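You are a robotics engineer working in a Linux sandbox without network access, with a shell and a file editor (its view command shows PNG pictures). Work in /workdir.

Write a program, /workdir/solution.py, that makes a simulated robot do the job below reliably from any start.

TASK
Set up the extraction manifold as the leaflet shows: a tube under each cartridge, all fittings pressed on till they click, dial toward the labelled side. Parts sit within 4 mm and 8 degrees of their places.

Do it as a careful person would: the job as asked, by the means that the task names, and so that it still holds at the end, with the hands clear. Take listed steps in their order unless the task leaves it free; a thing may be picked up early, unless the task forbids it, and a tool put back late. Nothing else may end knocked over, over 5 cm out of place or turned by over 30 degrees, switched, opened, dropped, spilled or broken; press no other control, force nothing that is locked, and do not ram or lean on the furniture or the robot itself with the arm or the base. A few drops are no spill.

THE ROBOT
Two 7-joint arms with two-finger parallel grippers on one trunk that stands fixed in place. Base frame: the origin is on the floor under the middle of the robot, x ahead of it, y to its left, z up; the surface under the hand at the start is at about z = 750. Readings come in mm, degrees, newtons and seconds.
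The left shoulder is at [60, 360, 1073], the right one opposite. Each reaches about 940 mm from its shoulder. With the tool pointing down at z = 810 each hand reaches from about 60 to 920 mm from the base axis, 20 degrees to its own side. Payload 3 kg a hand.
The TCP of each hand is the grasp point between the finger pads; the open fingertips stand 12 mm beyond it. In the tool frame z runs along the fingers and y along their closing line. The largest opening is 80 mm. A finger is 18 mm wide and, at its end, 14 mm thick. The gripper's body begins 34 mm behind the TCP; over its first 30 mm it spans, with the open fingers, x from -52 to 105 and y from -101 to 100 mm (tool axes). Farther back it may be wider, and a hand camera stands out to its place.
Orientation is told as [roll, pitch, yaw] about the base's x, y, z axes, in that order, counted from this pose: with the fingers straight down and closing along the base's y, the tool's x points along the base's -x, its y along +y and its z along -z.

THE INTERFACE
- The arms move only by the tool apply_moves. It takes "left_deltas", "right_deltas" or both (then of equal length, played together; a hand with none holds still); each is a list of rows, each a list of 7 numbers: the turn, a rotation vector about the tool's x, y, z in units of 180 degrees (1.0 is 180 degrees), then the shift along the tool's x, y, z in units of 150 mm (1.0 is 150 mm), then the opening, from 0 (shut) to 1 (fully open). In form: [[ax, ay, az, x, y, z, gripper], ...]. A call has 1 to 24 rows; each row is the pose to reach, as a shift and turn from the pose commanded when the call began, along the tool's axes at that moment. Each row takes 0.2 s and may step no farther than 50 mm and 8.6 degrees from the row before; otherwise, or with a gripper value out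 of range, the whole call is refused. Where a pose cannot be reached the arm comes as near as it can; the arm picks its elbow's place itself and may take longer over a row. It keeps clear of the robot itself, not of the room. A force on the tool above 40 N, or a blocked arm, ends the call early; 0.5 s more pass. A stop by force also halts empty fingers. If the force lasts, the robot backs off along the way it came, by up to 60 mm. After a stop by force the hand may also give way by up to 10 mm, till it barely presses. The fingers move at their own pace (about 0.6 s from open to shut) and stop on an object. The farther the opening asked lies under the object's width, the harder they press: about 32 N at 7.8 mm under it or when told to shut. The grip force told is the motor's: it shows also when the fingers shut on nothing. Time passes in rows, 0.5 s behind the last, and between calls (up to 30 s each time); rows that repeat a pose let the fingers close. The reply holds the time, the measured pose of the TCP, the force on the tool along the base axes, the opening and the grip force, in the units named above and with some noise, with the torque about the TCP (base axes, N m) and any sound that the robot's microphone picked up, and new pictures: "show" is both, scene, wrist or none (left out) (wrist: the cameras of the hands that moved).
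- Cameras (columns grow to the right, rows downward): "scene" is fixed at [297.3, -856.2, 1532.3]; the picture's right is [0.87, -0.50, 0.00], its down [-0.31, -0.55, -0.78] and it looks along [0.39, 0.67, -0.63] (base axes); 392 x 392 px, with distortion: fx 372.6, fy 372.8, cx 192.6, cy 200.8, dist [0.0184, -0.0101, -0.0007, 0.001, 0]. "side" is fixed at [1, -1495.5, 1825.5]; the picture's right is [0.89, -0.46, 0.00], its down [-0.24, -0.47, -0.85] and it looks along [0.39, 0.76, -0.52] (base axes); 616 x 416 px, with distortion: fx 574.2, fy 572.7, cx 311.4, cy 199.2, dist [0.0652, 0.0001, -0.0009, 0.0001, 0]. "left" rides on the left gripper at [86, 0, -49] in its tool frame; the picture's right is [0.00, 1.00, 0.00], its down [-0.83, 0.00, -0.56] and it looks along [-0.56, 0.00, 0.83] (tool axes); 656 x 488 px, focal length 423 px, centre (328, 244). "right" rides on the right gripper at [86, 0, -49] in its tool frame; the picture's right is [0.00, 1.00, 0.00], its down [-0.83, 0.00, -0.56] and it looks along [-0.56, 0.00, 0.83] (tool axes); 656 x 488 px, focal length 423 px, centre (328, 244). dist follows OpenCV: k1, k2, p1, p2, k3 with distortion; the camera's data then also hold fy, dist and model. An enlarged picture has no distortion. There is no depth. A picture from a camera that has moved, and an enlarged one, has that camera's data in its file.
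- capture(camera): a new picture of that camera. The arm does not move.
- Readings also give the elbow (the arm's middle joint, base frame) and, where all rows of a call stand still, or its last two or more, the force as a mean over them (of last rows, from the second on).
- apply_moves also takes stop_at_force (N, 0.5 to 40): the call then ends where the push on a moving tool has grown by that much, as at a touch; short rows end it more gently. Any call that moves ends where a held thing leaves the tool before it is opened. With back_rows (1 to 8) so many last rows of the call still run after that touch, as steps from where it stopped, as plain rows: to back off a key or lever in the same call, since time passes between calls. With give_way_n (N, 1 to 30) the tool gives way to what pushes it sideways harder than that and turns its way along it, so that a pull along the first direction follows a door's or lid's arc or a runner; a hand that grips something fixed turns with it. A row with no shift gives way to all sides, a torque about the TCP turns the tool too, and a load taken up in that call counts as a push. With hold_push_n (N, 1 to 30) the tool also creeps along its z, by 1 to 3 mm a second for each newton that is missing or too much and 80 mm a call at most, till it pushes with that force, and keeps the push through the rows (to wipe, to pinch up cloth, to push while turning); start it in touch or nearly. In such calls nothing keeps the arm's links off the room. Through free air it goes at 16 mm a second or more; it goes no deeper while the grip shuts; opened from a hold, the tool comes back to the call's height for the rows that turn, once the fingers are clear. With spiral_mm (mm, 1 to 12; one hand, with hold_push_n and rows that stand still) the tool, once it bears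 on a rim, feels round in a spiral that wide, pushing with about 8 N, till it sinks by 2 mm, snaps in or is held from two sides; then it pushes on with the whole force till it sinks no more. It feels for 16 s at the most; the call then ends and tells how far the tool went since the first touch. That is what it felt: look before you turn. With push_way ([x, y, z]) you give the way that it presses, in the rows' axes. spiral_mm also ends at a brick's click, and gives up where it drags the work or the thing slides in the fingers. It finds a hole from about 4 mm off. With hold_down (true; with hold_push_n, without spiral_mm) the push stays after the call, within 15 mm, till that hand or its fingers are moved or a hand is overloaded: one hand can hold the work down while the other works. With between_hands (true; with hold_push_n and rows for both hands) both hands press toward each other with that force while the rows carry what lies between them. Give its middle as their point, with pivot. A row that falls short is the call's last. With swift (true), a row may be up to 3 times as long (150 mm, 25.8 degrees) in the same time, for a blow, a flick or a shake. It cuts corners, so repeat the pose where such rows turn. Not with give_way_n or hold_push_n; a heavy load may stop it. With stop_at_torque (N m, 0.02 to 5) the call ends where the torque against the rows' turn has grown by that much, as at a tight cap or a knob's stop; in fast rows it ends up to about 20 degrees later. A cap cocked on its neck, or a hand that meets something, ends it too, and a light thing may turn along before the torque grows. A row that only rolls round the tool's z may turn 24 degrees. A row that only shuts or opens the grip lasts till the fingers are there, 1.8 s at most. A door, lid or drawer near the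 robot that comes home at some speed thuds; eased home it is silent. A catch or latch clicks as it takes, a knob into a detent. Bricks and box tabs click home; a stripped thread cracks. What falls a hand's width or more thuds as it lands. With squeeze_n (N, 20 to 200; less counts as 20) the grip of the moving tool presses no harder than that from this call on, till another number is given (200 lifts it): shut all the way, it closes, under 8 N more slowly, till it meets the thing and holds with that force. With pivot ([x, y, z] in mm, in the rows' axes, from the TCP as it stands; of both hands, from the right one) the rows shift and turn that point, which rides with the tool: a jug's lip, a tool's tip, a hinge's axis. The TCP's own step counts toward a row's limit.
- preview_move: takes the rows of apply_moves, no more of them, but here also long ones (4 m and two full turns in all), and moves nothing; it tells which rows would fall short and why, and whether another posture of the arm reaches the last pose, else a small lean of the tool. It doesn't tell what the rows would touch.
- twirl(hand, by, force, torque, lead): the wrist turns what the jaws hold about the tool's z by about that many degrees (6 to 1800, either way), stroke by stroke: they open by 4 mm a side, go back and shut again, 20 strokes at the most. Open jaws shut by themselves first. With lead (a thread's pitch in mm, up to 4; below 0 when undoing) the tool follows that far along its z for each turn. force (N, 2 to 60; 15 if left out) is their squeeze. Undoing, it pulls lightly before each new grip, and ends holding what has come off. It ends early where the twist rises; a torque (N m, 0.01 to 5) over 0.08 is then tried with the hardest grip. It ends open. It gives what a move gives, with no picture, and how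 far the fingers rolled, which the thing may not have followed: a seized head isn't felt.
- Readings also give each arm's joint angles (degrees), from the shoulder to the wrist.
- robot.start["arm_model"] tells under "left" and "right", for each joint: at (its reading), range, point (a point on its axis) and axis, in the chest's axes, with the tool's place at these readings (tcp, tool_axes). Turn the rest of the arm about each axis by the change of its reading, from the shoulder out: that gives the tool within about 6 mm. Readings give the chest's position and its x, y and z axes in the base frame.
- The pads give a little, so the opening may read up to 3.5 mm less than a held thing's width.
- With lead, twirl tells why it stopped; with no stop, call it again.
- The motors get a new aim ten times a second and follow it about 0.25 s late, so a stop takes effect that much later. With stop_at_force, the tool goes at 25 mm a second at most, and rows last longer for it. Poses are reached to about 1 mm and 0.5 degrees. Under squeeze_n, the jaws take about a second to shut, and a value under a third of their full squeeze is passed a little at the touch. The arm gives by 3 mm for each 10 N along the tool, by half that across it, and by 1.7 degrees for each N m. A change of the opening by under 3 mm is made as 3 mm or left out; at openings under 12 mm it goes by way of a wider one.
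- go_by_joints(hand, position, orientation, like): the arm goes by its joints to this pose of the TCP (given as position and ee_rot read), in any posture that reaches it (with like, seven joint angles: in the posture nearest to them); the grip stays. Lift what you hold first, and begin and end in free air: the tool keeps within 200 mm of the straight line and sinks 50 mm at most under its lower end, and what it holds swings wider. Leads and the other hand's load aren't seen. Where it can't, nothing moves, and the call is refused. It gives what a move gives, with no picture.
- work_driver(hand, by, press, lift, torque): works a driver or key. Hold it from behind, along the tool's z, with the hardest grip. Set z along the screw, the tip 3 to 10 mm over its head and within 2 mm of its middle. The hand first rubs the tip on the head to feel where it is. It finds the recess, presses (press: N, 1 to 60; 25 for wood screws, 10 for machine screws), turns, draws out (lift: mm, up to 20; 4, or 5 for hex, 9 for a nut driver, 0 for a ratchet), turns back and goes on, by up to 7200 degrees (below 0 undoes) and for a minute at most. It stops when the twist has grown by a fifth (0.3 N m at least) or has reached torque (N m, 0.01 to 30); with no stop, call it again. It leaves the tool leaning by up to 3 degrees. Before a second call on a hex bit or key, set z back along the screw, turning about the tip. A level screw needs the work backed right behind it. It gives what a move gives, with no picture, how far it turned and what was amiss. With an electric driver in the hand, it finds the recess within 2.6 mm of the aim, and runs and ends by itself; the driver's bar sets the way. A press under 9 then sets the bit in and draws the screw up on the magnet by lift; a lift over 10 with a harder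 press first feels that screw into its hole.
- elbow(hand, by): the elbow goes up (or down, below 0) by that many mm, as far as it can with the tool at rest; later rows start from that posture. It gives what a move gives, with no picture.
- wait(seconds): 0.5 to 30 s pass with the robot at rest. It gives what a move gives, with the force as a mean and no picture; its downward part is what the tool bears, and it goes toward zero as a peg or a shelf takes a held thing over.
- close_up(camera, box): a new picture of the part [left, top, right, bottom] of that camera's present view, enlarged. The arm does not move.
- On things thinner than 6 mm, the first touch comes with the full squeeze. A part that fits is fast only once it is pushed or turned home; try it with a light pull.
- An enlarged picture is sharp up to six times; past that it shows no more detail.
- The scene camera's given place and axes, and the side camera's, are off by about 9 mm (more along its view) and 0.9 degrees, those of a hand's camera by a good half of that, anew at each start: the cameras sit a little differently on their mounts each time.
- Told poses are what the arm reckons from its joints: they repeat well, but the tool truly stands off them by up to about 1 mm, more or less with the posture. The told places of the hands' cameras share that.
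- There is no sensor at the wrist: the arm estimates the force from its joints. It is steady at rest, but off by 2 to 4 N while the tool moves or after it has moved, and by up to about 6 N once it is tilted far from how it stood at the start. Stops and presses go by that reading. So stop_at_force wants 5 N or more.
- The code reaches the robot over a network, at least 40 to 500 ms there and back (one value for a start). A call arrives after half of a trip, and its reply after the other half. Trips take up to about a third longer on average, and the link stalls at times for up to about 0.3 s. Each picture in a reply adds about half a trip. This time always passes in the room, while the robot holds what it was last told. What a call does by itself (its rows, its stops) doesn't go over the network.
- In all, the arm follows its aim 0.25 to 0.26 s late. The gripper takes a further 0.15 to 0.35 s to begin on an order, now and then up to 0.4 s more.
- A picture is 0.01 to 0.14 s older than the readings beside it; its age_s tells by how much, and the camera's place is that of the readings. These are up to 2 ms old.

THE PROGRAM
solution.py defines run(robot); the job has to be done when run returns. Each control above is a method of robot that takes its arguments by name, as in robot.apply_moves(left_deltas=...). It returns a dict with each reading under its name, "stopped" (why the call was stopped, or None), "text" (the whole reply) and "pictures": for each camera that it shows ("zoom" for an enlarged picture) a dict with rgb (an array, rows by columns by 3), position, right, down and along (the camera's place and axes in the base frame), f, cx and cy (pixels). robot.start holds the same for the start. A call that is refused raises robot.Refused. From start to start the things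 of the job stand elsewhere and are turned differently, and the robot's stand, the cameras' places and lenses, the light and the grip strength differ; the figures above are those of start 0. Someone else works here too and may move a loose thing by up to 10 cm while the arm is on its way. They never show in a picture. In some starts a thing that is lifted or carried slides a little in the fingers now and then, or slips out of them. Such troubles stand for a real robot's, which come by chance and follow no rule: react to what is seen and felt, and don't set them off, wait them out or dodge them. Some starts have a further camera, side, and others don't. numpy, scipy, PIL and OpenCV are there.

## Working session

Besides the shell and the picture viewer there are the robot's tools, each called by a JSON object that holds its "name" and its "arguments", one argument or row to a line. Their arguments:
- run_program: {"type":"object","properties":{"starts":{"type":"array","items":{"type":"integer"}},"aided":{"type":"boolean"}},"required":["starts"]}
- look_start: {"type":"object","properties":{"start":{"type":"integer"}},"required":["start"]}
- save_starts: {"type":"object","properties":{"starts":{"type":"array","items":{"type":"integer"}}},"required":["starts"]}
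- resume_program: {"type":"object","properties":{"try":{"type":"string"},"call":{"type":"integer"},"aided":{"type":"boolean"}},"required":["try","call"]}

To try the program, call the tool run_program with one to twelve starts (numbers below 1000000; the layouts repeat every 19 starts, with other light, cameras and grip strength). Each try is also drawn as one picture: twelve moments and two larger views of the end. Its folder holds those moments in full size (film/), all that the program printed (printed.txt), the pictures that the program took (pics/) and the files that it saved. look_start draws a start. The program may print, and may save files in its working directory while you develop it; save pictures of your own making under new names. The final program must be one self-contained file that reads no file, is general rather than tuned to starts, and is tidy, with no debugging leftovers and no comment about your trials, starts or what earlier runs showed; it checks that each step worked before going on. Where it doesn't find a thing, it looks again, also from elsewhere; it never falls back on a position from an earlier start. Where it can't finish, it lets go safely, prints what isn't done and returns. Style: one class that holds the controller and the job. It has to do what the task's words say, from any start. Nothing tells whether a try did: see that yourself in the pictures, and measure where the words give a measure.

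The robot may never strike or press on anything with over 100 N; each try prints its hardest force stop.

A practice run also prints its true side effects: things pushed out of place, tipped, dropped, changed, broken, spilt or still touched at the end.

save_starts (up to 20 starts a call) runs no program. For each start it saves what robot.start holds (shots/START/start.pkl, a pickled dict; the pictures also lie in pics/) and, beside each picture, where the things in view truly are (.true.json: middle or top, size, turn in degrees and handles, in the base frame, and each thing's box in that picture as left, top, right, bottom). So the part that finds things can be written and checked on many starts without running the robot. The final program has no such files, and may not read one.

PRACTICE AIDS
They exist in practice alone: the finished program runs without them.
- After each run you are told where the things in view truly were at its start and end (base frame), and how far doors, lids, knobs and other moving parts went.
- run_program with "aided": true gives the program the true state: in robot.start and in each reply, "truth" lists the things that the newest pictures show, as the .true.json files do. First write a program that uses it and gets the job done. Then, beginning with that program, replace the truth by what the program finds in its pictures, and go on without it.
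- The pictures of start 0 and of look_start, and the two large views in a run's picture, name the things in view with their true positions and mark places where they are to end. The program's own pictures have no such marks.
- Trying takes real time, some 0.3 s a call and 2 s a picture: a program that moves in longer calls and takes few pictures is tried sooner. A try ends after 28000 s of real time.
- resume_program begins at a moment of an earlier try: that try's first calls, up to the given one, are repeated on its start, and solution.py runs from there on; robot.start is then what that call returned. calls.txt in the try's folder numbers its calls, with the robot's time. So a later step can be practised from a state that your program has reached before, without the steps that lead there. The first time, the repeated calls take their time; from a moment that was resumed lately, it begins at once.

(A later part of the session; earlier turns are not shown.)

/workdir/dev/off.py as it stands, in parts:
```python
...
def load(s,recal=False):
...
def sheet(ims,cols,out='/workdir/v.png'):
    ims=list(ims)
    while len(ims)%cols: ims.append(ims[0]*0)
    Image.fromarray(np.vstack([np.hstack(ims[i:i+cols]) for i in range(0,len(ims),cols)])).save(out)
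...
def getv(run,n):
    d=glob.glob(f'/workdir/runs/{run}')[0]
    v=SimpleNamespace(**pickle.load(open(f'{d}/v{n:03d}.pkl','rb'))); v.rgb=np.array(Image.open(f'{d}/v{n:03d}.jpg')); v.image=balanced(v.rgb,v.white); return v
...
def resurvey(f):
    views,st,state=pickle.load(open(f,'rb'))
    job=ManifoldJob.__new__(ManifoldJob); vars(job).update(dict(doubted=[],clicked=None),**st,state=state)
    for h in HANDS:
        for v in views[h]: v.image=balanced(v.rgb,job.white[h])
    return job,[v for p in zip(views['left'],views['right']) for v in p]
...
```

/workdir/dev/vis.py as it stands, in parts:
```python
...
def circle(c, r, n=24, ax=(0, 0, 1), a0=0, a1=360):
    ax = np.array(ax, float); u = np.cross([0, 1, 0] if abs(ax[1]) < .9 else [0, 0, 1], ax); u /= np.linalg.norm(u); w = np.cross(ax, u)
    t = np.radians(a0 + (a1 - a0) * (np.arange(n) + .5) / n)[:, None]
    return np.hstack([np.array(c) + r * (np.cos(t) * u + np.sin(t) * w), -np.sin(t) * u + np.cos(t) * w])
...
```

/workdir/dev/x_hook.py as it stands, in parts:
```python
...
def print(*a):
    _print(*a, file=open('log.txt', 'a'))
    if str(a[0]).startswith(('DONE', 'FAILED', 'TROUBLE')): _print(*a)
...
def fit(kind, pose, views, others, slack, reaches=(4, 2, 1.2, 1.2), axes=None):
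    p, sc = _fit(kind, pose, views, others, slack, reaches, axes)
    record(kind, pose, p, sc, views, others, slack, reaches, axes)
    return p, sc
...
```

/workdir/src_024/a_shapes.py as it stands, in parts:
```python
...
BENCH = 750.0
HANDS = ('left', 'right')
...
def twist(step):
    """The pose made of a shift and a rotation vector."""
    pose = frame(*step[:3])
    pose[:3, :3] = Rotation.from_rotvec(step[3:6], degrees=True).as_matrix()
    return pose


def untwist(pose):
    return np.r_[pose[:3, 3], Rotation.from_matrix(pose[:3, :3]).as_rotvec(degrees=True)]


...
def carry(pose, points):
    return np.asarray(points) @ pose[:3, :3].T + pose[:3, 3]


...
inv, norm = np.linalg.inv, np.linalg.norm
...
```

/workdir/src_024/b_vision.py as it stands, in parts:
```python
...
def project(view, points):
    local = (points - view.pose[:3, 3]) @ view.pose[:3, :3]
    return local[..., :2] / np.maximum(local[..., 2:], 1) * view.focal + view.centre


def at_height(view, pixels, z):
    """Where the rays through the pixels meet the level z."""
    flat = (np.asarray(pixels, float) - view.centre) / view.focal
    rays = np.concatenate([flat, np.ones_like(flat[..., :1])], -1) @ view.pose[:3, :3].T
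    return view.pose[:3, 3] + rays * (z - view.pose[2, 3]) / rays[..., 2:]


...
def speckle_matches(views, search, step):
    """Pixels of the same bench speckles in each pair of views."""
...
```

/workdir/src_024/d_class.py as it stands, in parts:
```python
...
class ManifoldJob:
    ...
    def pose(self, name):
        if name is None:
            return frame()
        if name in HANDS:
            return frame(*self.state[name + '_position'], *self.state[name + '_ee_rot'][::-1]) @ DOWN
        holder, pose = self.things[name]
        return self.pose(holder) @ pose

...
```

View /workdir/v.png

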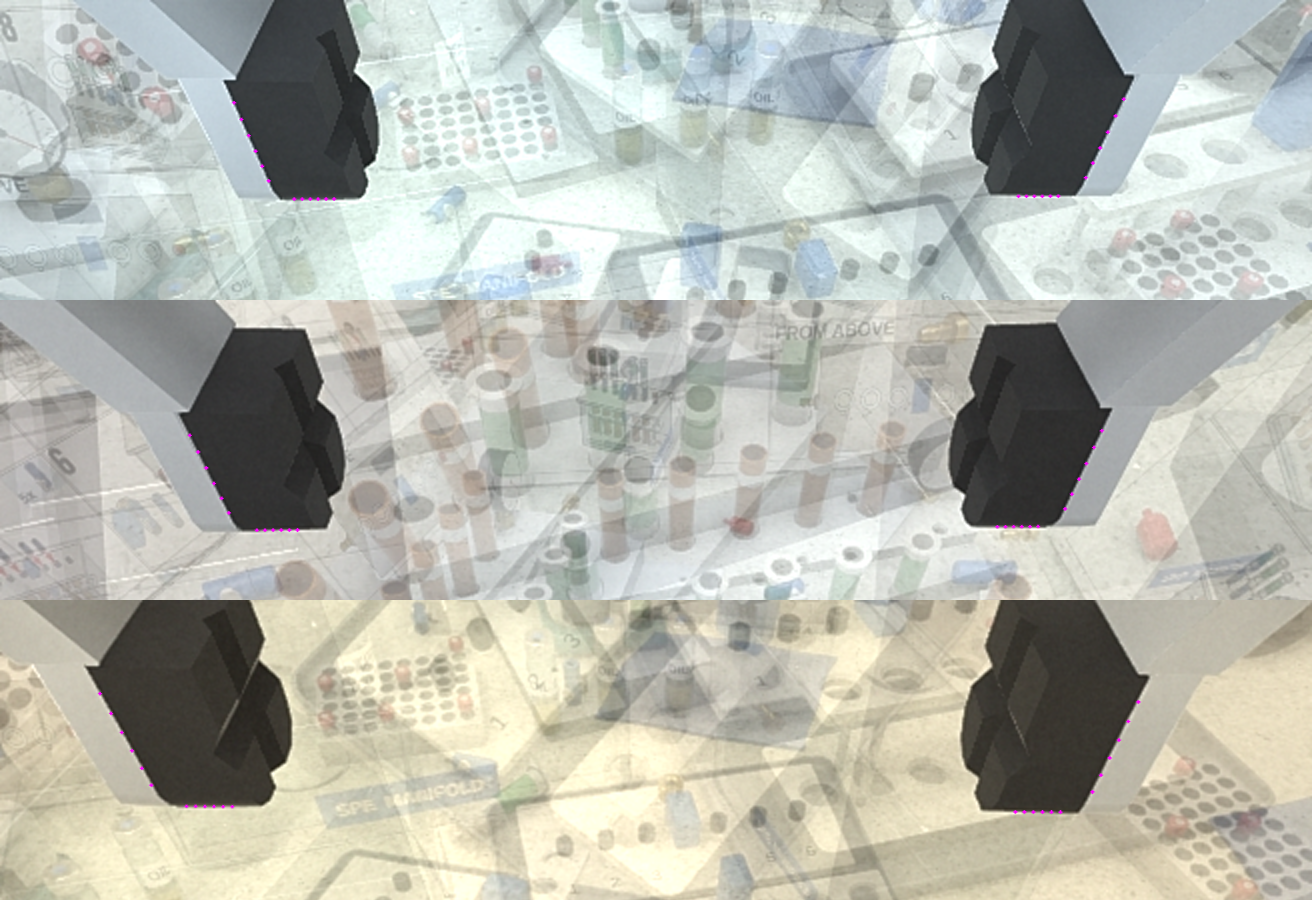

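```bash
cd /workdir; export OMP_NUM_THREADS=1; cat > t97.py <<'E'
exec(open('/workdir/dev/off.py').read())
def one(tag,job,V):
    o=[]
    for k,h in enumerate(HANDS):
        W=V[k::2]; m=job.mount[h]
        for v in W: v.pose=v.told@m
        matches=speckle_matches(W,5,0.7)
        def misses(e):
            for v in W: v.pose=v.told@twist(e)
            return np.concatenate([(at_height(a,p[:,0],BENCH)-at_height(b,p[:,1],BENCH))[:,:2].ravel() for a,b,p in matches])
        r=least_squares(misses,untwist(m),loss='soft_l1',f_scale=0.5)
        o.append('%s %5.1f %5.1f %5.1f d %4.1f %4.1f %4.1f n%4d'%(h[0],*untwist(m)[:3],*(r.x-untwist(m))[:3],len(r.fun)/2))
    print('%4s'%tag,*o,sep=' | ',flush=True)
if sys.argv[1]=='a':
    for s in range(19): one(s,*load(s))
else:
    for d in sorted(glob.glob('runs/019_*')+glob.glob('runs/02[0-4]_*')):
        f=sorted(glob.glob(d+'/survey0*.pkl'))
        if f: one(d.split('start')[1],*resurvey(f[0]))
E
(python t97.py a > o1.txt & python t97.py b > o2.txt; wait); cat o1.txt o2.txt
```

```text
   0 | l  -2.5   5.0   7.4 d  0.1 -0.0  1.0 n 450 | r   1.3   1.8  17.4 d -1.8 -1.6 -0.5 n 695
   1 | l   3.3  -2.9   1.7 d -0.6  0.0 -0.4 n 360 | r   1.3   1.2  -6.2 d  0.7  0.2 -0.4 n 952
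   2 | l   1.6  -4.1   8.7 d  0.0 -0.7 -0.2 n 528 | r  -0.7   2.5   5.0 d  0.2 -0.6  0.1 n 703
   3 | l  -6.7   2.3   3.9 d  0.0 -0.0  0.3 n 503 | r   4.3  -2.0   0.8 d -0.3 -0.3  0.3 n 694
   4 | l  -2.6  -1.5   4.7 d -0.6  0.1 -0.6 n 344 | r  -1.7   1.9  -4.2 d -0.3 -0.5 -1.2 n 679
   5 | l   0.1   3.4  10.7 d -0.7  0.2  0.1 n 444 | r   0.7   1.1  -3.4 d -0.8 -0.1 -0.4 n 700
   6 | l  -6.7   1.5   4.7 d  0.1  0.0  0.2 n 442 | r   4.6   3.1  12.0 d -0.3 -1.1  0.3 n 633
   7 | l  -2.9   0.2   6.2 d  0.1 -0.7 -1.3 n 428 | r  -1.9   1.2  -4.7 d -0.2 -0.3 -0.1 n 986
   8 | l  -4.5   0.7   4.8 d  0.5  0.0 -0.1 n 443 | r  -1.5   2.2   8.2 d -0.5 -0.8  0.1 n 794
   9 | l  -0.2   0.9   0.3 d -0.5 -0.4 -0.8 n 517 | r  -0.5   3.9  -6.7 d -0.9 -0.9 -0.5 n1023
  10 | l   3.6  -2.4   3.2 d -0.8  0.1 -0.7 n 552 | r   1.6   3.6   2.4 d -0.1 -0.7 -0.5 n 877
  11 | l  -3.3   2.0   9.2 d  0.2 -0.1  0.3 n 473 | r  -0.5  -2.7  -8.2 d -0.7 -0.4  1.1 n 694
  12 | l  -1.5  -0.7   7.5 d -0.6 -0.2 -0.4 n 311 | r  -1.6   0.8  -3.2 d -0.8 -0.0  0.0 n 481
  13 | l  -2.9  -4.1  -9.0 d  2.1 -1.3 -0.3 n 566 | r   1.9  -6.4   4.9 d -0.5 -0.7  0.4 n 773
  14 | l   4.3  -5.9  -1.9 d  0.0 -0.3 -0.4 n 491 | r   3.1  -2.8   8.1 d -0.6 -0.6  0.9 n 726
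  15 | l  -1.0  -2.8  -6.0 d -0.9  0.1  0.2 n 554 | r  -4.5  -2.6  10.9 d -0.9 -0.4 -0.9 n 584
  16 | l  -3.3   2.7  -0.7 d  0.5 -0.3 -1.3 n 540 | r   5.2   4.6  -5.3 d -0.3 -0.2 -0.3 n 768
  17 | l  -3.2   0.9  -2.4 d  0.7 -0.7  0.1 n 465 | r  -2.5   0.4  -8.5 d -0.1 -0.1 -0.2 n 893
  18 | l  -0.4  -2.9   3.3 d -2.4  1.3 -1.4 n 465 | r  -0.3   3.5  14.2 d  0.2  0.0 -1.2 n 696
 100 | l  -2.3  -0.8   7.4 d  1.9  0.1  3.6 n 527 | r  -0.4  -1.4   6.1 d -0.3 -0.3 -0.1 n 718
 101 | l  -0.7  -3.0  -3.4 d -0.1 -0.7 -1.4 n 434 | r  -3.5   2.9   8.1 d -0.0  0.0 -1.3 n 442
 102 | l   3.6  -4.7  -9.2 d  0.7  0.0 -0.2 n 388 | r  -1.0   4.0   6.5 d -0.1  0.3 -1.0 n 475
 103 | l   3.2  -1.0   4.0 d  0.1 -0.3  0.1 n 424 | r  -0.9  -2.6  -0.7 d -0.9 -1.3 -0.5 n 832
 104 | l   4.0  -3.1  -6.3 d -0.8 -0.4 -1.4 n 376 | r  -1.4  -8.7  -2.1 d  0.7 -0.3 -1.2 n 509
 105 | l   0.2  -2.4   0.2 d  0.6 -0.0 -0.9 n 488 | r  -2.5   3.4  -7.9 d  0.7 -0.2 -1.5 n 443
 106 | l   4.0  -3.8  -3.9 d  0.7 -0.0  1.4 n 532 | r  -3.8   5.5   0.6 d  0.0  4.0  0.2 n 782
 107 | l  -3.3  -1.0   1.5 d  2.3 -1.6  0.9 n 450 | r  -3.1   2.2  -2.6 d  1.7  0.1 -0.7 n 532
 108 | l  -0.7   2.5  -2.4 d  0.4 -0.4 -0.7 n 595 | r   2.1   1.7   3.2 d  0.3  0.0 -0.4 n 911
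 109 | l  -0.6  -0.3  12.0 d  0.1  0.1  0.1 n 550 | r  -1.2   5.5  -1.1 d  0.3 -0.5 -0.7 n 788
 114 | l  -2.5  -2.4   4.7 d -0.1  0.5  1.5 n 442 | r   4.4   3.0 -11.0 d  1.2  0.3  0.6 n 803
 115 | l   0.5   0.7  -2.3 d -0.3 -0.1 -0.3 n 268 | r  -4.1  -2.4  11.0 d  0.2 -0.2 -0.9 n 464
 110 | l  -1.5  -2.5   5.4 d  0.1 -0.2 -0.3 n 556 | r   2.8   0.2   5.5 d  0.5 -0.3 -0.6 n 689
 111 | l   4.2   4.3  -5.1 d  1.0 -0.1 -0.0 n 553 | r   6.4  -0.4   0.0 d  0.6 -0.2 -0.8 n 861
 112 | l   1.9  -1.1 -11.0 d  1.1  0.2  0.5 n 373 | r  -0.4  -1.9  -1.1 d  0.5 -0.4 -0.8 n 487
 113 | l   0.3   0.8   3.8 d -0.5  0.6 -0.6 n 514 | r  -0.3   1.5  -8.6 d  1.2  0.6 -0.0 n 855
 116 | l  -3.6   5.0  -2.2 d  1.1 -0.4  2.7 n 479 | r   3.0   1.9  -1.2 d -0.1 -0.5  0.5 n 479
 117 | l  -8.5  -2.3 -11.7 d -0.2  0.4 -0.4 n 400 | r  -2.7  -1.3  -0.8 d  0.1  0.1 -1.1 n 491
 118 | l   0.7   5.6  -3.2 d  0.4 -0.3 -0.7 n 450 | r   5.2   0.4  -2.2 d -0.1 -0.9 -0.8 n 799
 119 | l   3.5   1.2  -3.3 d  1.4 -0.5  0.4 n 554 | r  -4.3  -3.2  -5.8 d -0.5 -0.6  0.0 n 812
 120 | l   1.3   1.4   4.1 d -0.3 -0.2 -0.4 n 471 | r  -1.8  -1.2  -5.3 d  0.2 -0.2 -1.6 n 447
 121 | l   1.2  -3.8  -7.3 d  0.1 -0.2 -0.2 n 418 | r   2.7  -2.1   5.9 d  0.1 -0.5  0.0 n1075
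 122 | l  -3.6  -0.1   5.2 d -0.0  0.2 -1.5 n 332 | r  -0.7  -1.7  -3.7 d -0.5 -0.3 -0.0 n 420
 123 | l  -2.8   1.2  -3.0 d  0.2 -0.6 -1.7 n 399 | r   4.1   3.4  -8.2 d -0.6 -0.2 -1.3 n 539
 124 | l   1.5  -1.9  -5.4 d  2.5  0.3  2.1 n 438 | r  -0.1  -0.4  -1.9 d -0.5 -0.6  0.6 n 504
 125 | l   3.4   0.1   2.3 d  0.7 -0.0 -1.2 n 510 | r  -3.0  -2.8  -6.8 d -0.3  0.2 -1.7 n 524
 127 | l  -0.6   2.0   4.1 d  1.1 -1.2 -0.7 n 380 | r  -4.2   2.6   7.2 d -0.3 -1.3  0.6 n 446
 128 | l   0.2  -1.3  -8.1 d  2.3 -1.3 -4.5 n 369 | r   0.1   4.7  -1.5 d -1.1 -0.6 -0.6 n 404
 129 | l   2.3   1.4   1.0 d  0.3  0.2 -4.4 n 501 | r  -0.0  -1.0  -5.8 d -1.4  0.1 -3.2 n 521
 130 | l  -1.6  -4.1  -7.2 d  0.6  0.3  0.5 n 587 | r   3.8  -3.6   6.4 d  0.3  0.2  0.6 n 881
 131 | l  -1.2  -0.7  -9.4 d  0.3 -0.8 -0.5 n 453 | r   2.6  -4.7 -11.9 d  0.6 -0.2 -4.0 n 959
 132 | l   3.6  -2.5   7.4 d -0.5  0.1  0.6 n 477 | r  -2.6   0.8   1.6 d  0.2 -0.1 -0.4 n 792
 134 | l   1.7  -0.0   7.4 d -0.3  0.2 -3.5 n 270 | r  -1.4   4.0  -9.7 d -0.0 -0.1 -2.6 n 462
```

```bash
cd /workdir; export OMP_NUM_THREADS=1; cat > t98.py <<'E'
exec(open('/workdir/dev/off.py').read())
# depth error along the view from things whose height is known
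for d in sys.argv[1:]:
    log=open('runs/'+d+'/log.txt').read().split('\n'); hand={}; h='r'
    for l in log:
        m=re.match(r'   #(\d+) t\d+ (.)',l)
        if m: h=m[2]
        m=re.match(r'  fit v(\d+)',l)
        if m: hand[int(m[1])]=h
    res=collections.defaultdict(list)
    for f in sorted(glob.glob('runs/'+d+'/v*.pkl')):
        F=pickle.load(open(f,'rb')); n=F['number']; F=F['fits'][-1]
        if F['kind'] in ('lid','rack','carrier') and F['score']>0.4 and len(res[hand[n],F['kind']])<6 and F['pose'][2,3]<870:
            v=getv(d,n); p,sc=fit(F['kind'],F['pose'],[v],F['others'],np.array([8,8,8,.05,.05,1]),(5,4,3,2,1.2,1.2))
            z0={'rack':750,'lid':863 if F['pose'][2,3]>800 else 754,'carrier':758 if abs(F['pose'][2,3]-758)<2 else 754}[F['kind']]
            res[hand[n],F['kind']].append((p[2,3]-z0)/v.pose[2,2])
    print(d,{'%s %s'%k:' '.join('%.1f'%a for a in x) for k,x in res.items()})
E
python t98.py 024_start131 024_start132 024_start134 024_start128 024_start129
```

```text
024_start131 {'l rack': '1.6 0.4 -2.1 -0.8 -2.0 -1.9', 'r carrier': '3.3 3.4 3.3 3.3 3.4', 'r lid': '3.6 2.4 2.4 2.8 2.7 2.2', 'r rack': '1.9 -2.7'}
024_start132 {'r rack': '-1.3 -3.4 2.0 7.9 0.1 -2.3', 'r carrier': '0.5 0.3', 'l rack': '1.2 1.4 1.5 1.8 -4.8 -4.9', 'r lid': '0.8 -0.4 -0.5 -0.5 -0.3 -0.3'}
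024_start134 {'r rack': '13.2 -1.1 1.5 -0.1 0.7 -0.3', 'r carrier': '0.3 0.4', 'r lid': '0.7 -0.5 -0.8 -0.5 -0.9 -0.6', 'l rack': '-2.2 -1.4 -2.3 -3.0 -1.7 -0.9'}
024_start128 {'l rack': '-0.6 -1.0 -1.3 -4.2 0.5 1.4', 'r carrier': '0.1 0.4', 'r lid': '0.9 -0.3 -0.8 -0.9 -0.8 -1.0'}
024_start129 {'r carrier': '-0.5 -0.6', 'r lid': '-0.7 -1.8 -1.6 -1.4 -1.5 -1.1', 'r rack': '-4.6 -3.6 -4.0 -4.2', 'l lid': '-2.0 -1.9 -1.9 -2.0 -1.8 -2.1', 'l rack': '2.6 -3.2 1.7 -4.2 -0.4 -3.1'}
```

```bash
cd /workdir; export OMP_NUM_THREADS=1; cat > t99.py <<'E'
exec(open('/workdir/dev/off.py').read())
ims=[]
for d in sys.argv[1:]:
    for f in sorted(glob.glob('runs/'+d+'/v*.pkl')):
        v=pickle.load(open(f,'rb'))
        F=[x for x in v['fits'] if x['kind']=='carrier' and x['axes'] is not None]
        if F:
            v=getv(d,v['number']); sc=3; im=cv2.resize(np.clip(v.rgb*1.6,0,255).astype(np.uint8),None,fx=sc,fy=sc,interpolation=cv2.INTER_CUBIC)
            o=2*abs((inv(v.tool)@v.hand[0][2])[1,3])-14; print(d,o)
            pts=np.array([(9,s*(o/2+y),z) for s in(-1,1) for y in (0,9) for z in range(-3,9,2)])
            for u in project(v,carry(v.tool,pts)): cv2.circle(im,tuple(np.round(((u+.5)*sc-.5)*8).astype(int).tolist()),12,(255,0,255),-1,cv2.LINE_AA,3)
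            ims.append(im[::-1,::-1][:400,660:1340])
            break
sheet(ims,2)
E
python t99.py 024_start131 024_start132 024_start134 024_start133
```

```text
024_start131 13.799999999999955
024_start132 13.900000000000034
024_start134 13.900000000000091
024_start133 13.900000000000034
```

View /workdir/v.png

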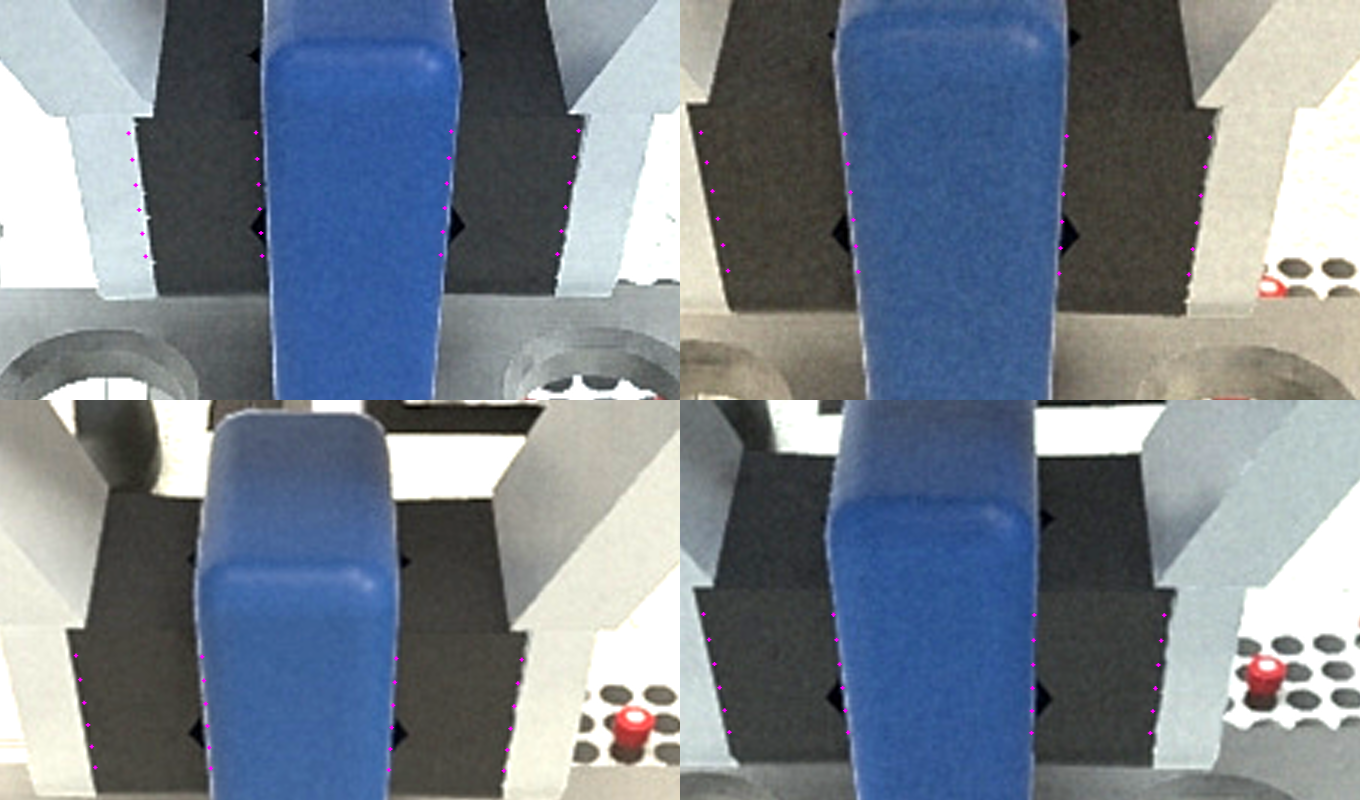

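```bash
cd /workdir; ls runs/024_start131/pics | head -20; ls runs/024_start131/pics | wc -l; for f in $(ls runs/024_start131/pics/*right*.json | head -3); do cat $f; echo; done; head -12 runs/024_start131/log.txt | cut -c1-150; head -20 runs/024_start131/calls.txt | cut -c1-150
```

```text
000_left.json
000_left.png
000_right.json
000_right.png
000_scene.json
000_scene.png
000_side.json
000_side.png
002_left.json
002_left.png
003_right.json
003_right.png
005_left.json
005_left.png
006_right.json
006_right.png
009_left.json
009_left.png
010_right.json
010_right.png
370
{"position": [427.9, -199.7, 1184.4], "right": [0.0008, 1.0, 0.001], "down": [0.8265, -0.0012, 0.5629], "along": [0.5629, 0.0004, -0.8265], "f": 422.9, "cx": 328.0, "cy": 244.0, "age_s": 0.096}
{"position": [381.8, -420.5, 1167.2], "right": [-0.0016, 1.0, -0.0011], "down": [0.8686, 0.0019, 0.4955], "along": [0.4955, -0.0001, -0.8686], "f": 422.9, "cx": 328.0, "cy": 244.0, "age_s": 0.104}
{"position": [521.2, -191.9, 1108.2], "right": [0.9565, 0.2917, -0.0002], "down": [0.2329, -0.7635, 0.6024], "along": [0.1756, -0.5762, -0.7982], "f": 422.9, "cx": 328.0, "cy": 244.0, "age_s": 0.097}
   #1 t2 l apply n4 {'swift': True} p[ 459.3  150.4 1111.9] F[0.5 0.4 0.4] o80.1 g0  
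   #4 t4 l apply n6 {'swift': True} p[ 542.8  314.1 1066.5] F[-0.8 -0.8  0.4] o80.1 g0  
   #7 t7 l apply n7 {'swift': True} p[ 613.   110.2 1045.7] F[1.3 0.4 0.6] o80.1 g0  
   #10 t9 l apply n6 {'swift': True} p[ 545.3   20.2 1058.3] F[0.6 0.6 0.7] o80.1 g0  
   #13 t12 l apply n6 {'swift': True} p[481.8  90.2 943.2] F[ 1.3 -1.5  1.6] o80.1 g0  
   #16 t30 l apply n18 {'swift': True} p[ 250.5  659.3 1102.4] F[ 0.8  0.6 -0.3] o80.1 g0  
  found {'tube': 5, 'cartridge': 5, 'stopcock': 5, 'plug': 1, 'gauge': 1, 'rack': 1, 'tank': 1, 'lid': 1, 'carrier': 1}
MOVE call 16 t30 step 0: cartridge 4 left -156/51>-30/-35 to rack [ 68. 168.   4.] cost 2.5 
   #17 t31 r apply n2 {'swift': True} p[ 475.9 -279.9 1025.7] F[-1.4  0.1 -1.2] o80.1 g0  
      joints [-54.2 -32.8  -4.6 146.1  -2.5  66.6 -57.1] asked [-54.8 -32.8  -4.  146.   -2.3  66.7 -57.3]
   #18 t34 r go_by n0  p[ 249.8 -679.9 1100. ] F[ 0.1  0.9 -1.6] o80.1 g0  
   #19 t34 r apply n1 {'swift': True} p[ 250.1 -679.7 1099.8] F[-0.4  0.9 -1.5] o80.1 g0  
1 1.6 s apply_moves
2 1.7 s capture
3 2.0 s capture
4 4.0 s apply_moves
5 4.1 s capture
6 4.4 s capture
7 6.7 s apply_moves
8 6.9 s capture
9 7.2 s capture
10 9.3 s apply_moves
11 9.5 s capture
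12 9.8 s capture
13 11.9 s apply_moves
14 12.1 s capture
15 12.3 s capture
16 29.6 s apply_moves
17 31.1 s apply_moves
18 33.5 s go_by_joints
19 34.4 s apply_moves
20 36.3 s apply_moves
```

```bash
cd /workdir; ls; wc -l src/*.py; cat mk.sh
```

```text
__pycache__
dev
e1.py
e2.py
e3.py
e4.py
e5.py
e6.py
e7.py
ed.py
lg.sh
ls_truth.py
m_side0.png
m_side1.png
mk.sh
mont.py
o1.txt
o2.txt
o3.txt
o4.txt
o5.txt
o6.txt
o7.txt
pics
runs
shots
solution.py
src
src_017
src_019
src_022
src_024
start0
sv.txt
sv2.txt
t1.py
t10.py
t11.py
t12.py
t13.py
t14.py
t15.py
t16.py
t17.py
t18.py
t19.py
t2.py
t20.py
t21.py
t22.py
t23.py
t24.py
t25.py
t3.py
t30.py
t31.py
t32.py
t33.py
t34.py
t4.py
t40.py
t41.py
t42.py
t43.py
t44.py
t5.py
t50.py
t51.py
t52.py
t53.py
t54.py
t55.py
t56.py
t57.py
t57o.py
t58.py
t59.py
t6.py
t60.py
t61.py
t62.py
t63.py
t64.py
t65.py
t66.py
t7.py
t70.py
t71.py
t72.py
t73.py
t74.py
t75.py
t76.py
t8.py
t80.py
t81.py
t82.py
t83.py
t84.py
t85.py
t86.py
t87.py
t88.py
t89.py
t9.py
t90.py
t91.py
t92.py
t93.py
t94.py
t95.py
t96.py
t97.py
t98.py
t99.py
truth_all.txt
v.png
v0.png
v2.png
v3.png
v5.png
vv.py
  220 src/a_shapes.py
  293 src/b_vision.py
  167 src/c_arm.py
  247 src/d_class.py
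  145 src/e_find.py
  212 src/f_plan.py
  288 src/g_work.py
 1572 total
#!/bin/bash
# mk.sh [state.pkl] : development build
cd /workdir; cat src/*.py dev/${HOOK:-x_hook.py} > solution.py
python - "$1" <<'P'
import sys,base64,zlib
f=sys.argv[1]
open('/workdir/solution.py','a').write('RESUME = %r\n'%(base64.b64encode(zlib.compress(open(f,'rb').read())).decode() if f else ''))
P
python -m py_compile solution.py
```

```bash
cd /workdir; cat src/f_plan.py
```

```text
    # ---- planning

    def feasible(self, hand, tools, costs, openings, solids, lift, ways=0):
        """Yields those tool poses that the open hand can come to, go their way from and rise from, the likeliest first.

        Each comes as its index, its cost, and that cost with the want of room round the hand added.
        """
        arm, openings, ways = self.arms[hand], np.broadcast_to(openings, len(tools)), np.broadcast_to(ways, (len(tools), 3))
        joints, reached = postures(arm, tools)
        failures = sum(norm((tools - spent)[:, :3] * [40, 40, 40, 1], axis=(1, 2)) < 15 for spent in self.spent)
        reached, costs = reached & (failures < 2), costs + 1.5 * failures
        for nearby in (tools @ frame(z=-60), raised(tools, lift + 15)):
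            if reached.any():
                reached[reached] = nearest_postures(arm, nearby[reached], joints[reached])[1]
        costs, (places, axes, _) = np.where(reached, costs + strain(arm, joints), np.inf), chain(arm, joints)
        for k in np.argsort(costs)[:np.isfinite(costs).sum()]:
            room, back = 9, -tools[k, :3, 2]
            for shift in (0 * back, 20 * back, 60 * back, (0, 0, 15), (0, 0, lift + 15), ways[k])[:5 + ways[k].any()]:
                if room >= 2.5:
                    room = room_at(frame(*shift) @ tools[k], places[k] + shift, axes[k], hand_balls(openings[k]), solids, room)
            if room >= 2.5:
                yield k, costs[k], costs[k] + ((9 - room) / 6.5) ** 2

    def grips(self, hand, name, start, to_stand, lift):
        """The grips by which the hand can take a thing at `start`, or the one that it has, with their costs."""
        kind, (holder, held), usable = kind_of(name), self.things[name], {}
        if holder in HANDS:  # to be stood up, its tip must be in the camera's sight
            fit_for_it = holder == hand and not (to_stand and held[0, 2] > 0.5)
            return [(grip(inv(held), self.state[hand + '_opening'] + 1, 0), 0)] if fit_for_it else []
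        ways = standing_grips(kind) if upright(start) else lying_grips(kind, start, to_stand)
        solids, body = self.obstacles([name]), cover(SHAPES[kind], 6, -1)
        found = self.feasible(hand, np.array([start @ way.take for way in ways]), np.array([way.cost for way in ways]),
                              [way.opening for way in ways], solids, lift)
        for k, _, cost in sorted(found, key=lambda each: each[2]):
            swing = untwist(ways[k].take @ inv(ways[k].held))  # as the jaws shut
            if norm(swing) < 1 or all(room_around(start @ twist(swing * share), body, solids, 2) > 1.5 for share in (0.5, 1)):
                alike = ways[k].held[2] if kind in ROUND else ways[k].held  # a round thing can be turned as need be
                usable.setdefault((alike.round(2) + 0).tobytes(), (ways[k], cost + 0.2 * (hand != self.working)))
        return list(usable.values())

    def transfer(self, name, start, host, seats, depth, costs=0, act=None, ways=0):
        """The best hand and grip that take a thing from `start` to one of the seats on the host, if any do."""
        solids, best = self.obstacles([name]), None
        goals, costs = self.pose(host) @ np.array(seats), np.broadcast_to(costs, len(seats))
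        ways = np.broadcast_to(ways, (len(seats), 3))
        lift = RACK_DEPTH.get(kind_of(name), 10) if self.things[name][0] == 'rack' else 10
        play = PLAY + 8 * ((kind_of(name), host) == ('cartridge', 'rack') and depth > 0)  # it leans, and its flange might catch
        for hand in HANDS:
            usable = self.grips(hand, name, start, upright(goals[0]), lift)
            pairs = list(itertools.product(usable[:1000 // len(goals) + 3], range(len(goals))))
            if not pairs:
                continue
            found = self.feasible(hand, np.array([goals[goal] @ way.held for (way, _), goal in pairs]),
                                  np.array([cost + costs[goal] for (_, cost), goal in pairs]),
                                  [round(way.width) + play for (way, _), _ in pairs], solids, depth,
                                  [ways[goal] for _, goal in pairs])
            for tried, (k, least, cost) in enumerate(found):
                if best and least + tried / 100 >= best.cost:
                    break
                (way, _), goal = pairs[k]
                eye = (raised(goals[goal] @ way.held, depth + 4) @ CAMERA)[:3, 3]
                watched = carry(goals[goal], [(0, 0, depth + height) for height in (4, 14, 24)])
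                cost += 2 * np.mean(cast(solids, eye, watched)[1] < norm(watched - eye, axis=1) - 8)
                if not best or cost < best.cost:
                    best = SimpleNamespace(name=name, hand=hand, grip=way, host=host, seat=seats[goal],
                                           depth=depth, lift=lift, cost=cost, act=act or self.put, way=ways[goal])
        return best

    def to_seat(self, name, start, step):
        """The move that does a step of the leaflet."""
        kind, host, seat, depth = step
        spins = range(0, 360, 15 if kind in ROUND else 360)
        if upright(start) and kind_of(name) == kind:
            return self.transfer(name, start, host, [seat @ frame(yaw=spin) for spin in spins], depth)

    def free_holes(self, kind, step=15):
        taken = [self.things[other][1][:2, 3] for other in self.held_by('rack')]
        return np.array([seat @ frame(yaw=spin) for seat in RACK_SEATS.get(kind, ()) for spin in range(0, 360, step)
                         if all(norm(seat[:2, 3] - place) > 12 for place in taken)]).reshape(-1, 4, 4)

    def to_rack(self, name, start, _):
        """The move that stands a thing in a free hole of the rack, as near to the tank as may be."""
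        holder, now = self.things[name]
        seats = self.free_holes(kind_of(name))
        seats = seats[seats[:, 1, 3] < (now[1, 3] - 20 if holder == 'rack' else np.inf)]
        if len(seats):
            return self.transfer(name, start, 'rack', seats, RACK_DEPTH[kind_of(name)], seats[:, 1, 3] / 100)

    def cost_among(self, things, name, start, step):
        """What a step would cost if these were the things."""
        known, self.things = self.things, things
        move, self.things = self.to_seat(name, start, step), known
        return move.cost if move else np.inf

    def turned(self, name, start, step, things=None):
        """The move that turns a thing in its hole, all or part of the way, so that it can be taken as the step needs it."""
        kind, rack = kind_of(name), self.pose('rack')
        if self.things[name][0] != 'rack' or kind in ROUND:
            return None
        hole = min(RACK_SEATS[kind], key=lambda seat: gap(rack @ seat, start)[0])
        seats = [hole @ frame(yaw=spin) for spin in range(0, 360, 30)]
        costs = [self.cost_among(things or self.things, name, rack @ seat, step) for seat in seats]
        holds = [{(hand, way.held.tobytes()) for hand in HANDS for way, _ in self.grips(hand, name, rack @ seat, True, 10)}
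                 for seat in seats]
        for _ in range(2):
            costs = [min([cost] + [later + 10 for later, theirs in zip(costs, holds) if mine & theirs])
                     for cost, mine in zip(costs, holds)]
        move = self.transfer(name, start, 'rack', seats, RACK_DEPTH[kind], costs)
        return move if move and gap(rack @ move.seat, start)[1] > 10 else None

    def to_bench(self, name, start, _):
        """The move that lays a lying thing down elsewhere, where it can be taken for standing up."""
        kind, solids, rack = kind_of(name), self.obstacles([name]), self.pose('rack')
        if self.things[name][0] in HANDS:
            start = self.taken_at @ self.things[name][1]
        if upright(start) or kind not in LYING:
            return None
        flat = min((frame(yaw=heading(start[:3, 2])) @ stance for stance in LYING[kind]), key=lambda pose: gap(pose, start)[1])
        if kind != 'gauge':
            flat = flat @ frame(yaw=heading((inv(flat) @ start)[:3, 0]))
        flat[:2, 3] -= (flat @ SHAPES[kind][0][2])[:2, 3]
        body, way = cover(SHAPES[kind], 10, -1), lying_grips(kind, raised(flat, BENCH), True)[0]
        spots = (frame(-80, y, 0, yaw) @ flat for y in range(-270, 300, 45) for yaw in range(0, 360, 30))
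        seats = np.array([seat for seat in spots if room_around(rack @ seat, body, solids, 25) >= 25]).reshape(-1, 4, 4)
        holes, costs = self.free_holes(kind), np.full(len(seats), np.inf)
        for hand in HANDS if len(seats) and len(holes) else ():
            standing = self.feasible(hand, rack @ holes @ way.held, holes[:, 1, 3] / 200, way.opening, solids, 10)
            for _, _, later in itertools.islice(standing, 1):
                for k, _, cost in self.feasible(hand, rack @ seats @ way.take, np.abs(seats[:, 1, 3]) / 500, way.opening, solids, 10):
                    costs[k] = min(costs[k], cost + later)
        if np.isfinite(costs).any():
            return self.transfer(name, start, 'rack', seats[np.isfinite(costs)], 0, costs[np.isfinite(costs)])

    def swept(self, name, start, _):
        """The move that pushes a lying thing toward the open, with a tube or a cartridge for a stick."""
        def cramped(point):
            room = room_around(frame(*point[:2], BENCH + 6), np.array([[0, 0, 0, -1e-6]]), solids, 60)
            return 60 - room + max(0, carry(inv(rack), point)[0] + 60)

        sticks = [other for other in self.held_by(self.working) or self.held_by('rack') if kind_of(other) in STICKS]
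        if upright(start) or not sticks or self.things[name][0]:
            return None
        solids, rack, pushes = self.obstacles([name]), self.pose('rack'), []
        shaft = np.array([[0, 0, height, 8.0] for height in range(12, 80, 6)])
        now = cramped(carry(start, (0, 0, GRIP[kind_of(name)][3] / 2)))
        for begin, way, outcome in strokes(kind_of(name), start):
            room = min(room_around(frame(*way * share) @ begin, shaft, solids, 6) for share in np.linspace(0, 1, 7))
            if room >= 2 and cramped(outcome) < now - 4:
                pushes.append((cramped(outcome) / 8 - room / 4, begin, way))
        pushes = [(cost, inv(rack) @ begin @ frame(yaw=spin), way)
                  for cost, begin, way in sorted(pushes, key=lambda push: push[0])[:8] for spin in range(0, 360, 30)]
        for stick in sorted(sticks, key=lambda other: (STICKS.index(kind_of(other)), -self.pose(other)[1, 3])) if pushes else ():
            costs, seats, ways = zip(*pushes)
            move = self.transfer(stick, self.pose(stick), 'rack', seats, 0, costs, functools.partial(self.sweep, name), ways)
            if move:
                return move

    def near_tank(self):
        """Where the tank is to stand: as it does, or up to 4 cm nearer, so that the gauge's socket is within reach."""
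        socket = carry(self.pose('tank'), (37, 0, 0))[:2]
        inward = min((carry(arm.chest, arm.point[0])[:2] - socket for arm in self.arms.values()), key=norm)
        return frame(*unit(inward) * np.clip(norm(inward) - REACH, 0, 40) * (not self.drawn)) @ self.pose('tank')

    def choose(self, names, step):
        """The best move for one of these things: the step itself, a stop on the way, or clearing a neighbour away."""
        lying = [name for name in self.held_by(None) if not upright(self.pose(name))]
        nearby = [name for name in lying if name not in names
                  and any(gap(self.pose(name), self.pose(other))[0] < 200 for other in names if other in lying)]
        for these, how in ((names, self.to_seat), (names, self.to_rack), (names, self.turned), (names, self.to_bench),
                           (names, self.swept), (nearby, self.to_rack), (nearby, self.to_bench)):
            for name in these:
                move = how(name, self.pose(name), step)
                if move:
                    return move

    def make_room(self, step):
        """Before the tank is built on: the move that clears away what lies beside it, or that draws it nearer."""
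        place = self.near_tank()
        walls = stack(moved(place, SHAPES['tank']))
        move = self.choose([name for name in self.held_by(None) if not upright(self.pose(name))
                            and room_around(self.pose(name), cover(SHAPES[kind_of(name)], 10, -1), walls, 65) < 65], step)
        if not move and gap(place, self.pose('tank'))[0] > 5:
            return self.transfer('tank', self.pose('tank'), 'rack', [inv(self.pose('rack')) @ place], 0, act=self.draw)
        return move

    def gauge_turned(self):
        """Before the lid is in the way: the move that turns the gauge, if it couldn't be taken beside the whole manifold."""
        for name in (name for name in self.held_by('rack') if kind_of(name) == 'gauge'):
            later = {other: self.things[other] for other in ('rack', 'tank', name)}
            for number, (kind, host, seat, _) in enumerate(STEPS[:-1]):
                later[f'{kind} {number}' if kind in NEEDED else kind] = host if host in STANDING else f'stopcock {host}', seat
            if self.cost_among(later, name, self.pose(name), STEPS[-1]) > 3:
                return self.turned(name, self.pose(name), STEPS[-1], later)

    def plan(self, step):
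        """The next move toward a step. What the hand holds comes first, and one stick is kept while it may be needed."""
        kind, held = step[0], self.held_by(self.working)
        if 'rack' not in self.things or 'tank' not in self.things:
            raise RuntimeError('the rack and the tank are not both to be seen')
        wanted = sorted((name for name in self.held_by(None) + self.held_by('rack') if kind_of(name) == kind),
                        key=lambda name: gap(self.pose(name), self.pose('tank'))[0])
        lying = [name for name in wanted if not upright(self.pose(name))]
        move = self.make_room(step) if kind == 'carrier' else self.gauge_turned() if kind == 'lid' else None
        if lying and kind in STICKS and len(wanted) - len(lying) + len(held) < 2:
            move = self.choose(lying, step)
        move = move or self.choose(held if kind in map(kind_of, held) else wanted, step)
        if held and not (move and move.name in held):
            move = self.choose(held, step)
        if not move:
            raise RuntimeError(f'no {kind} can be reached' if wanted or held else f'no {kind} is to be seen')
        return move
```

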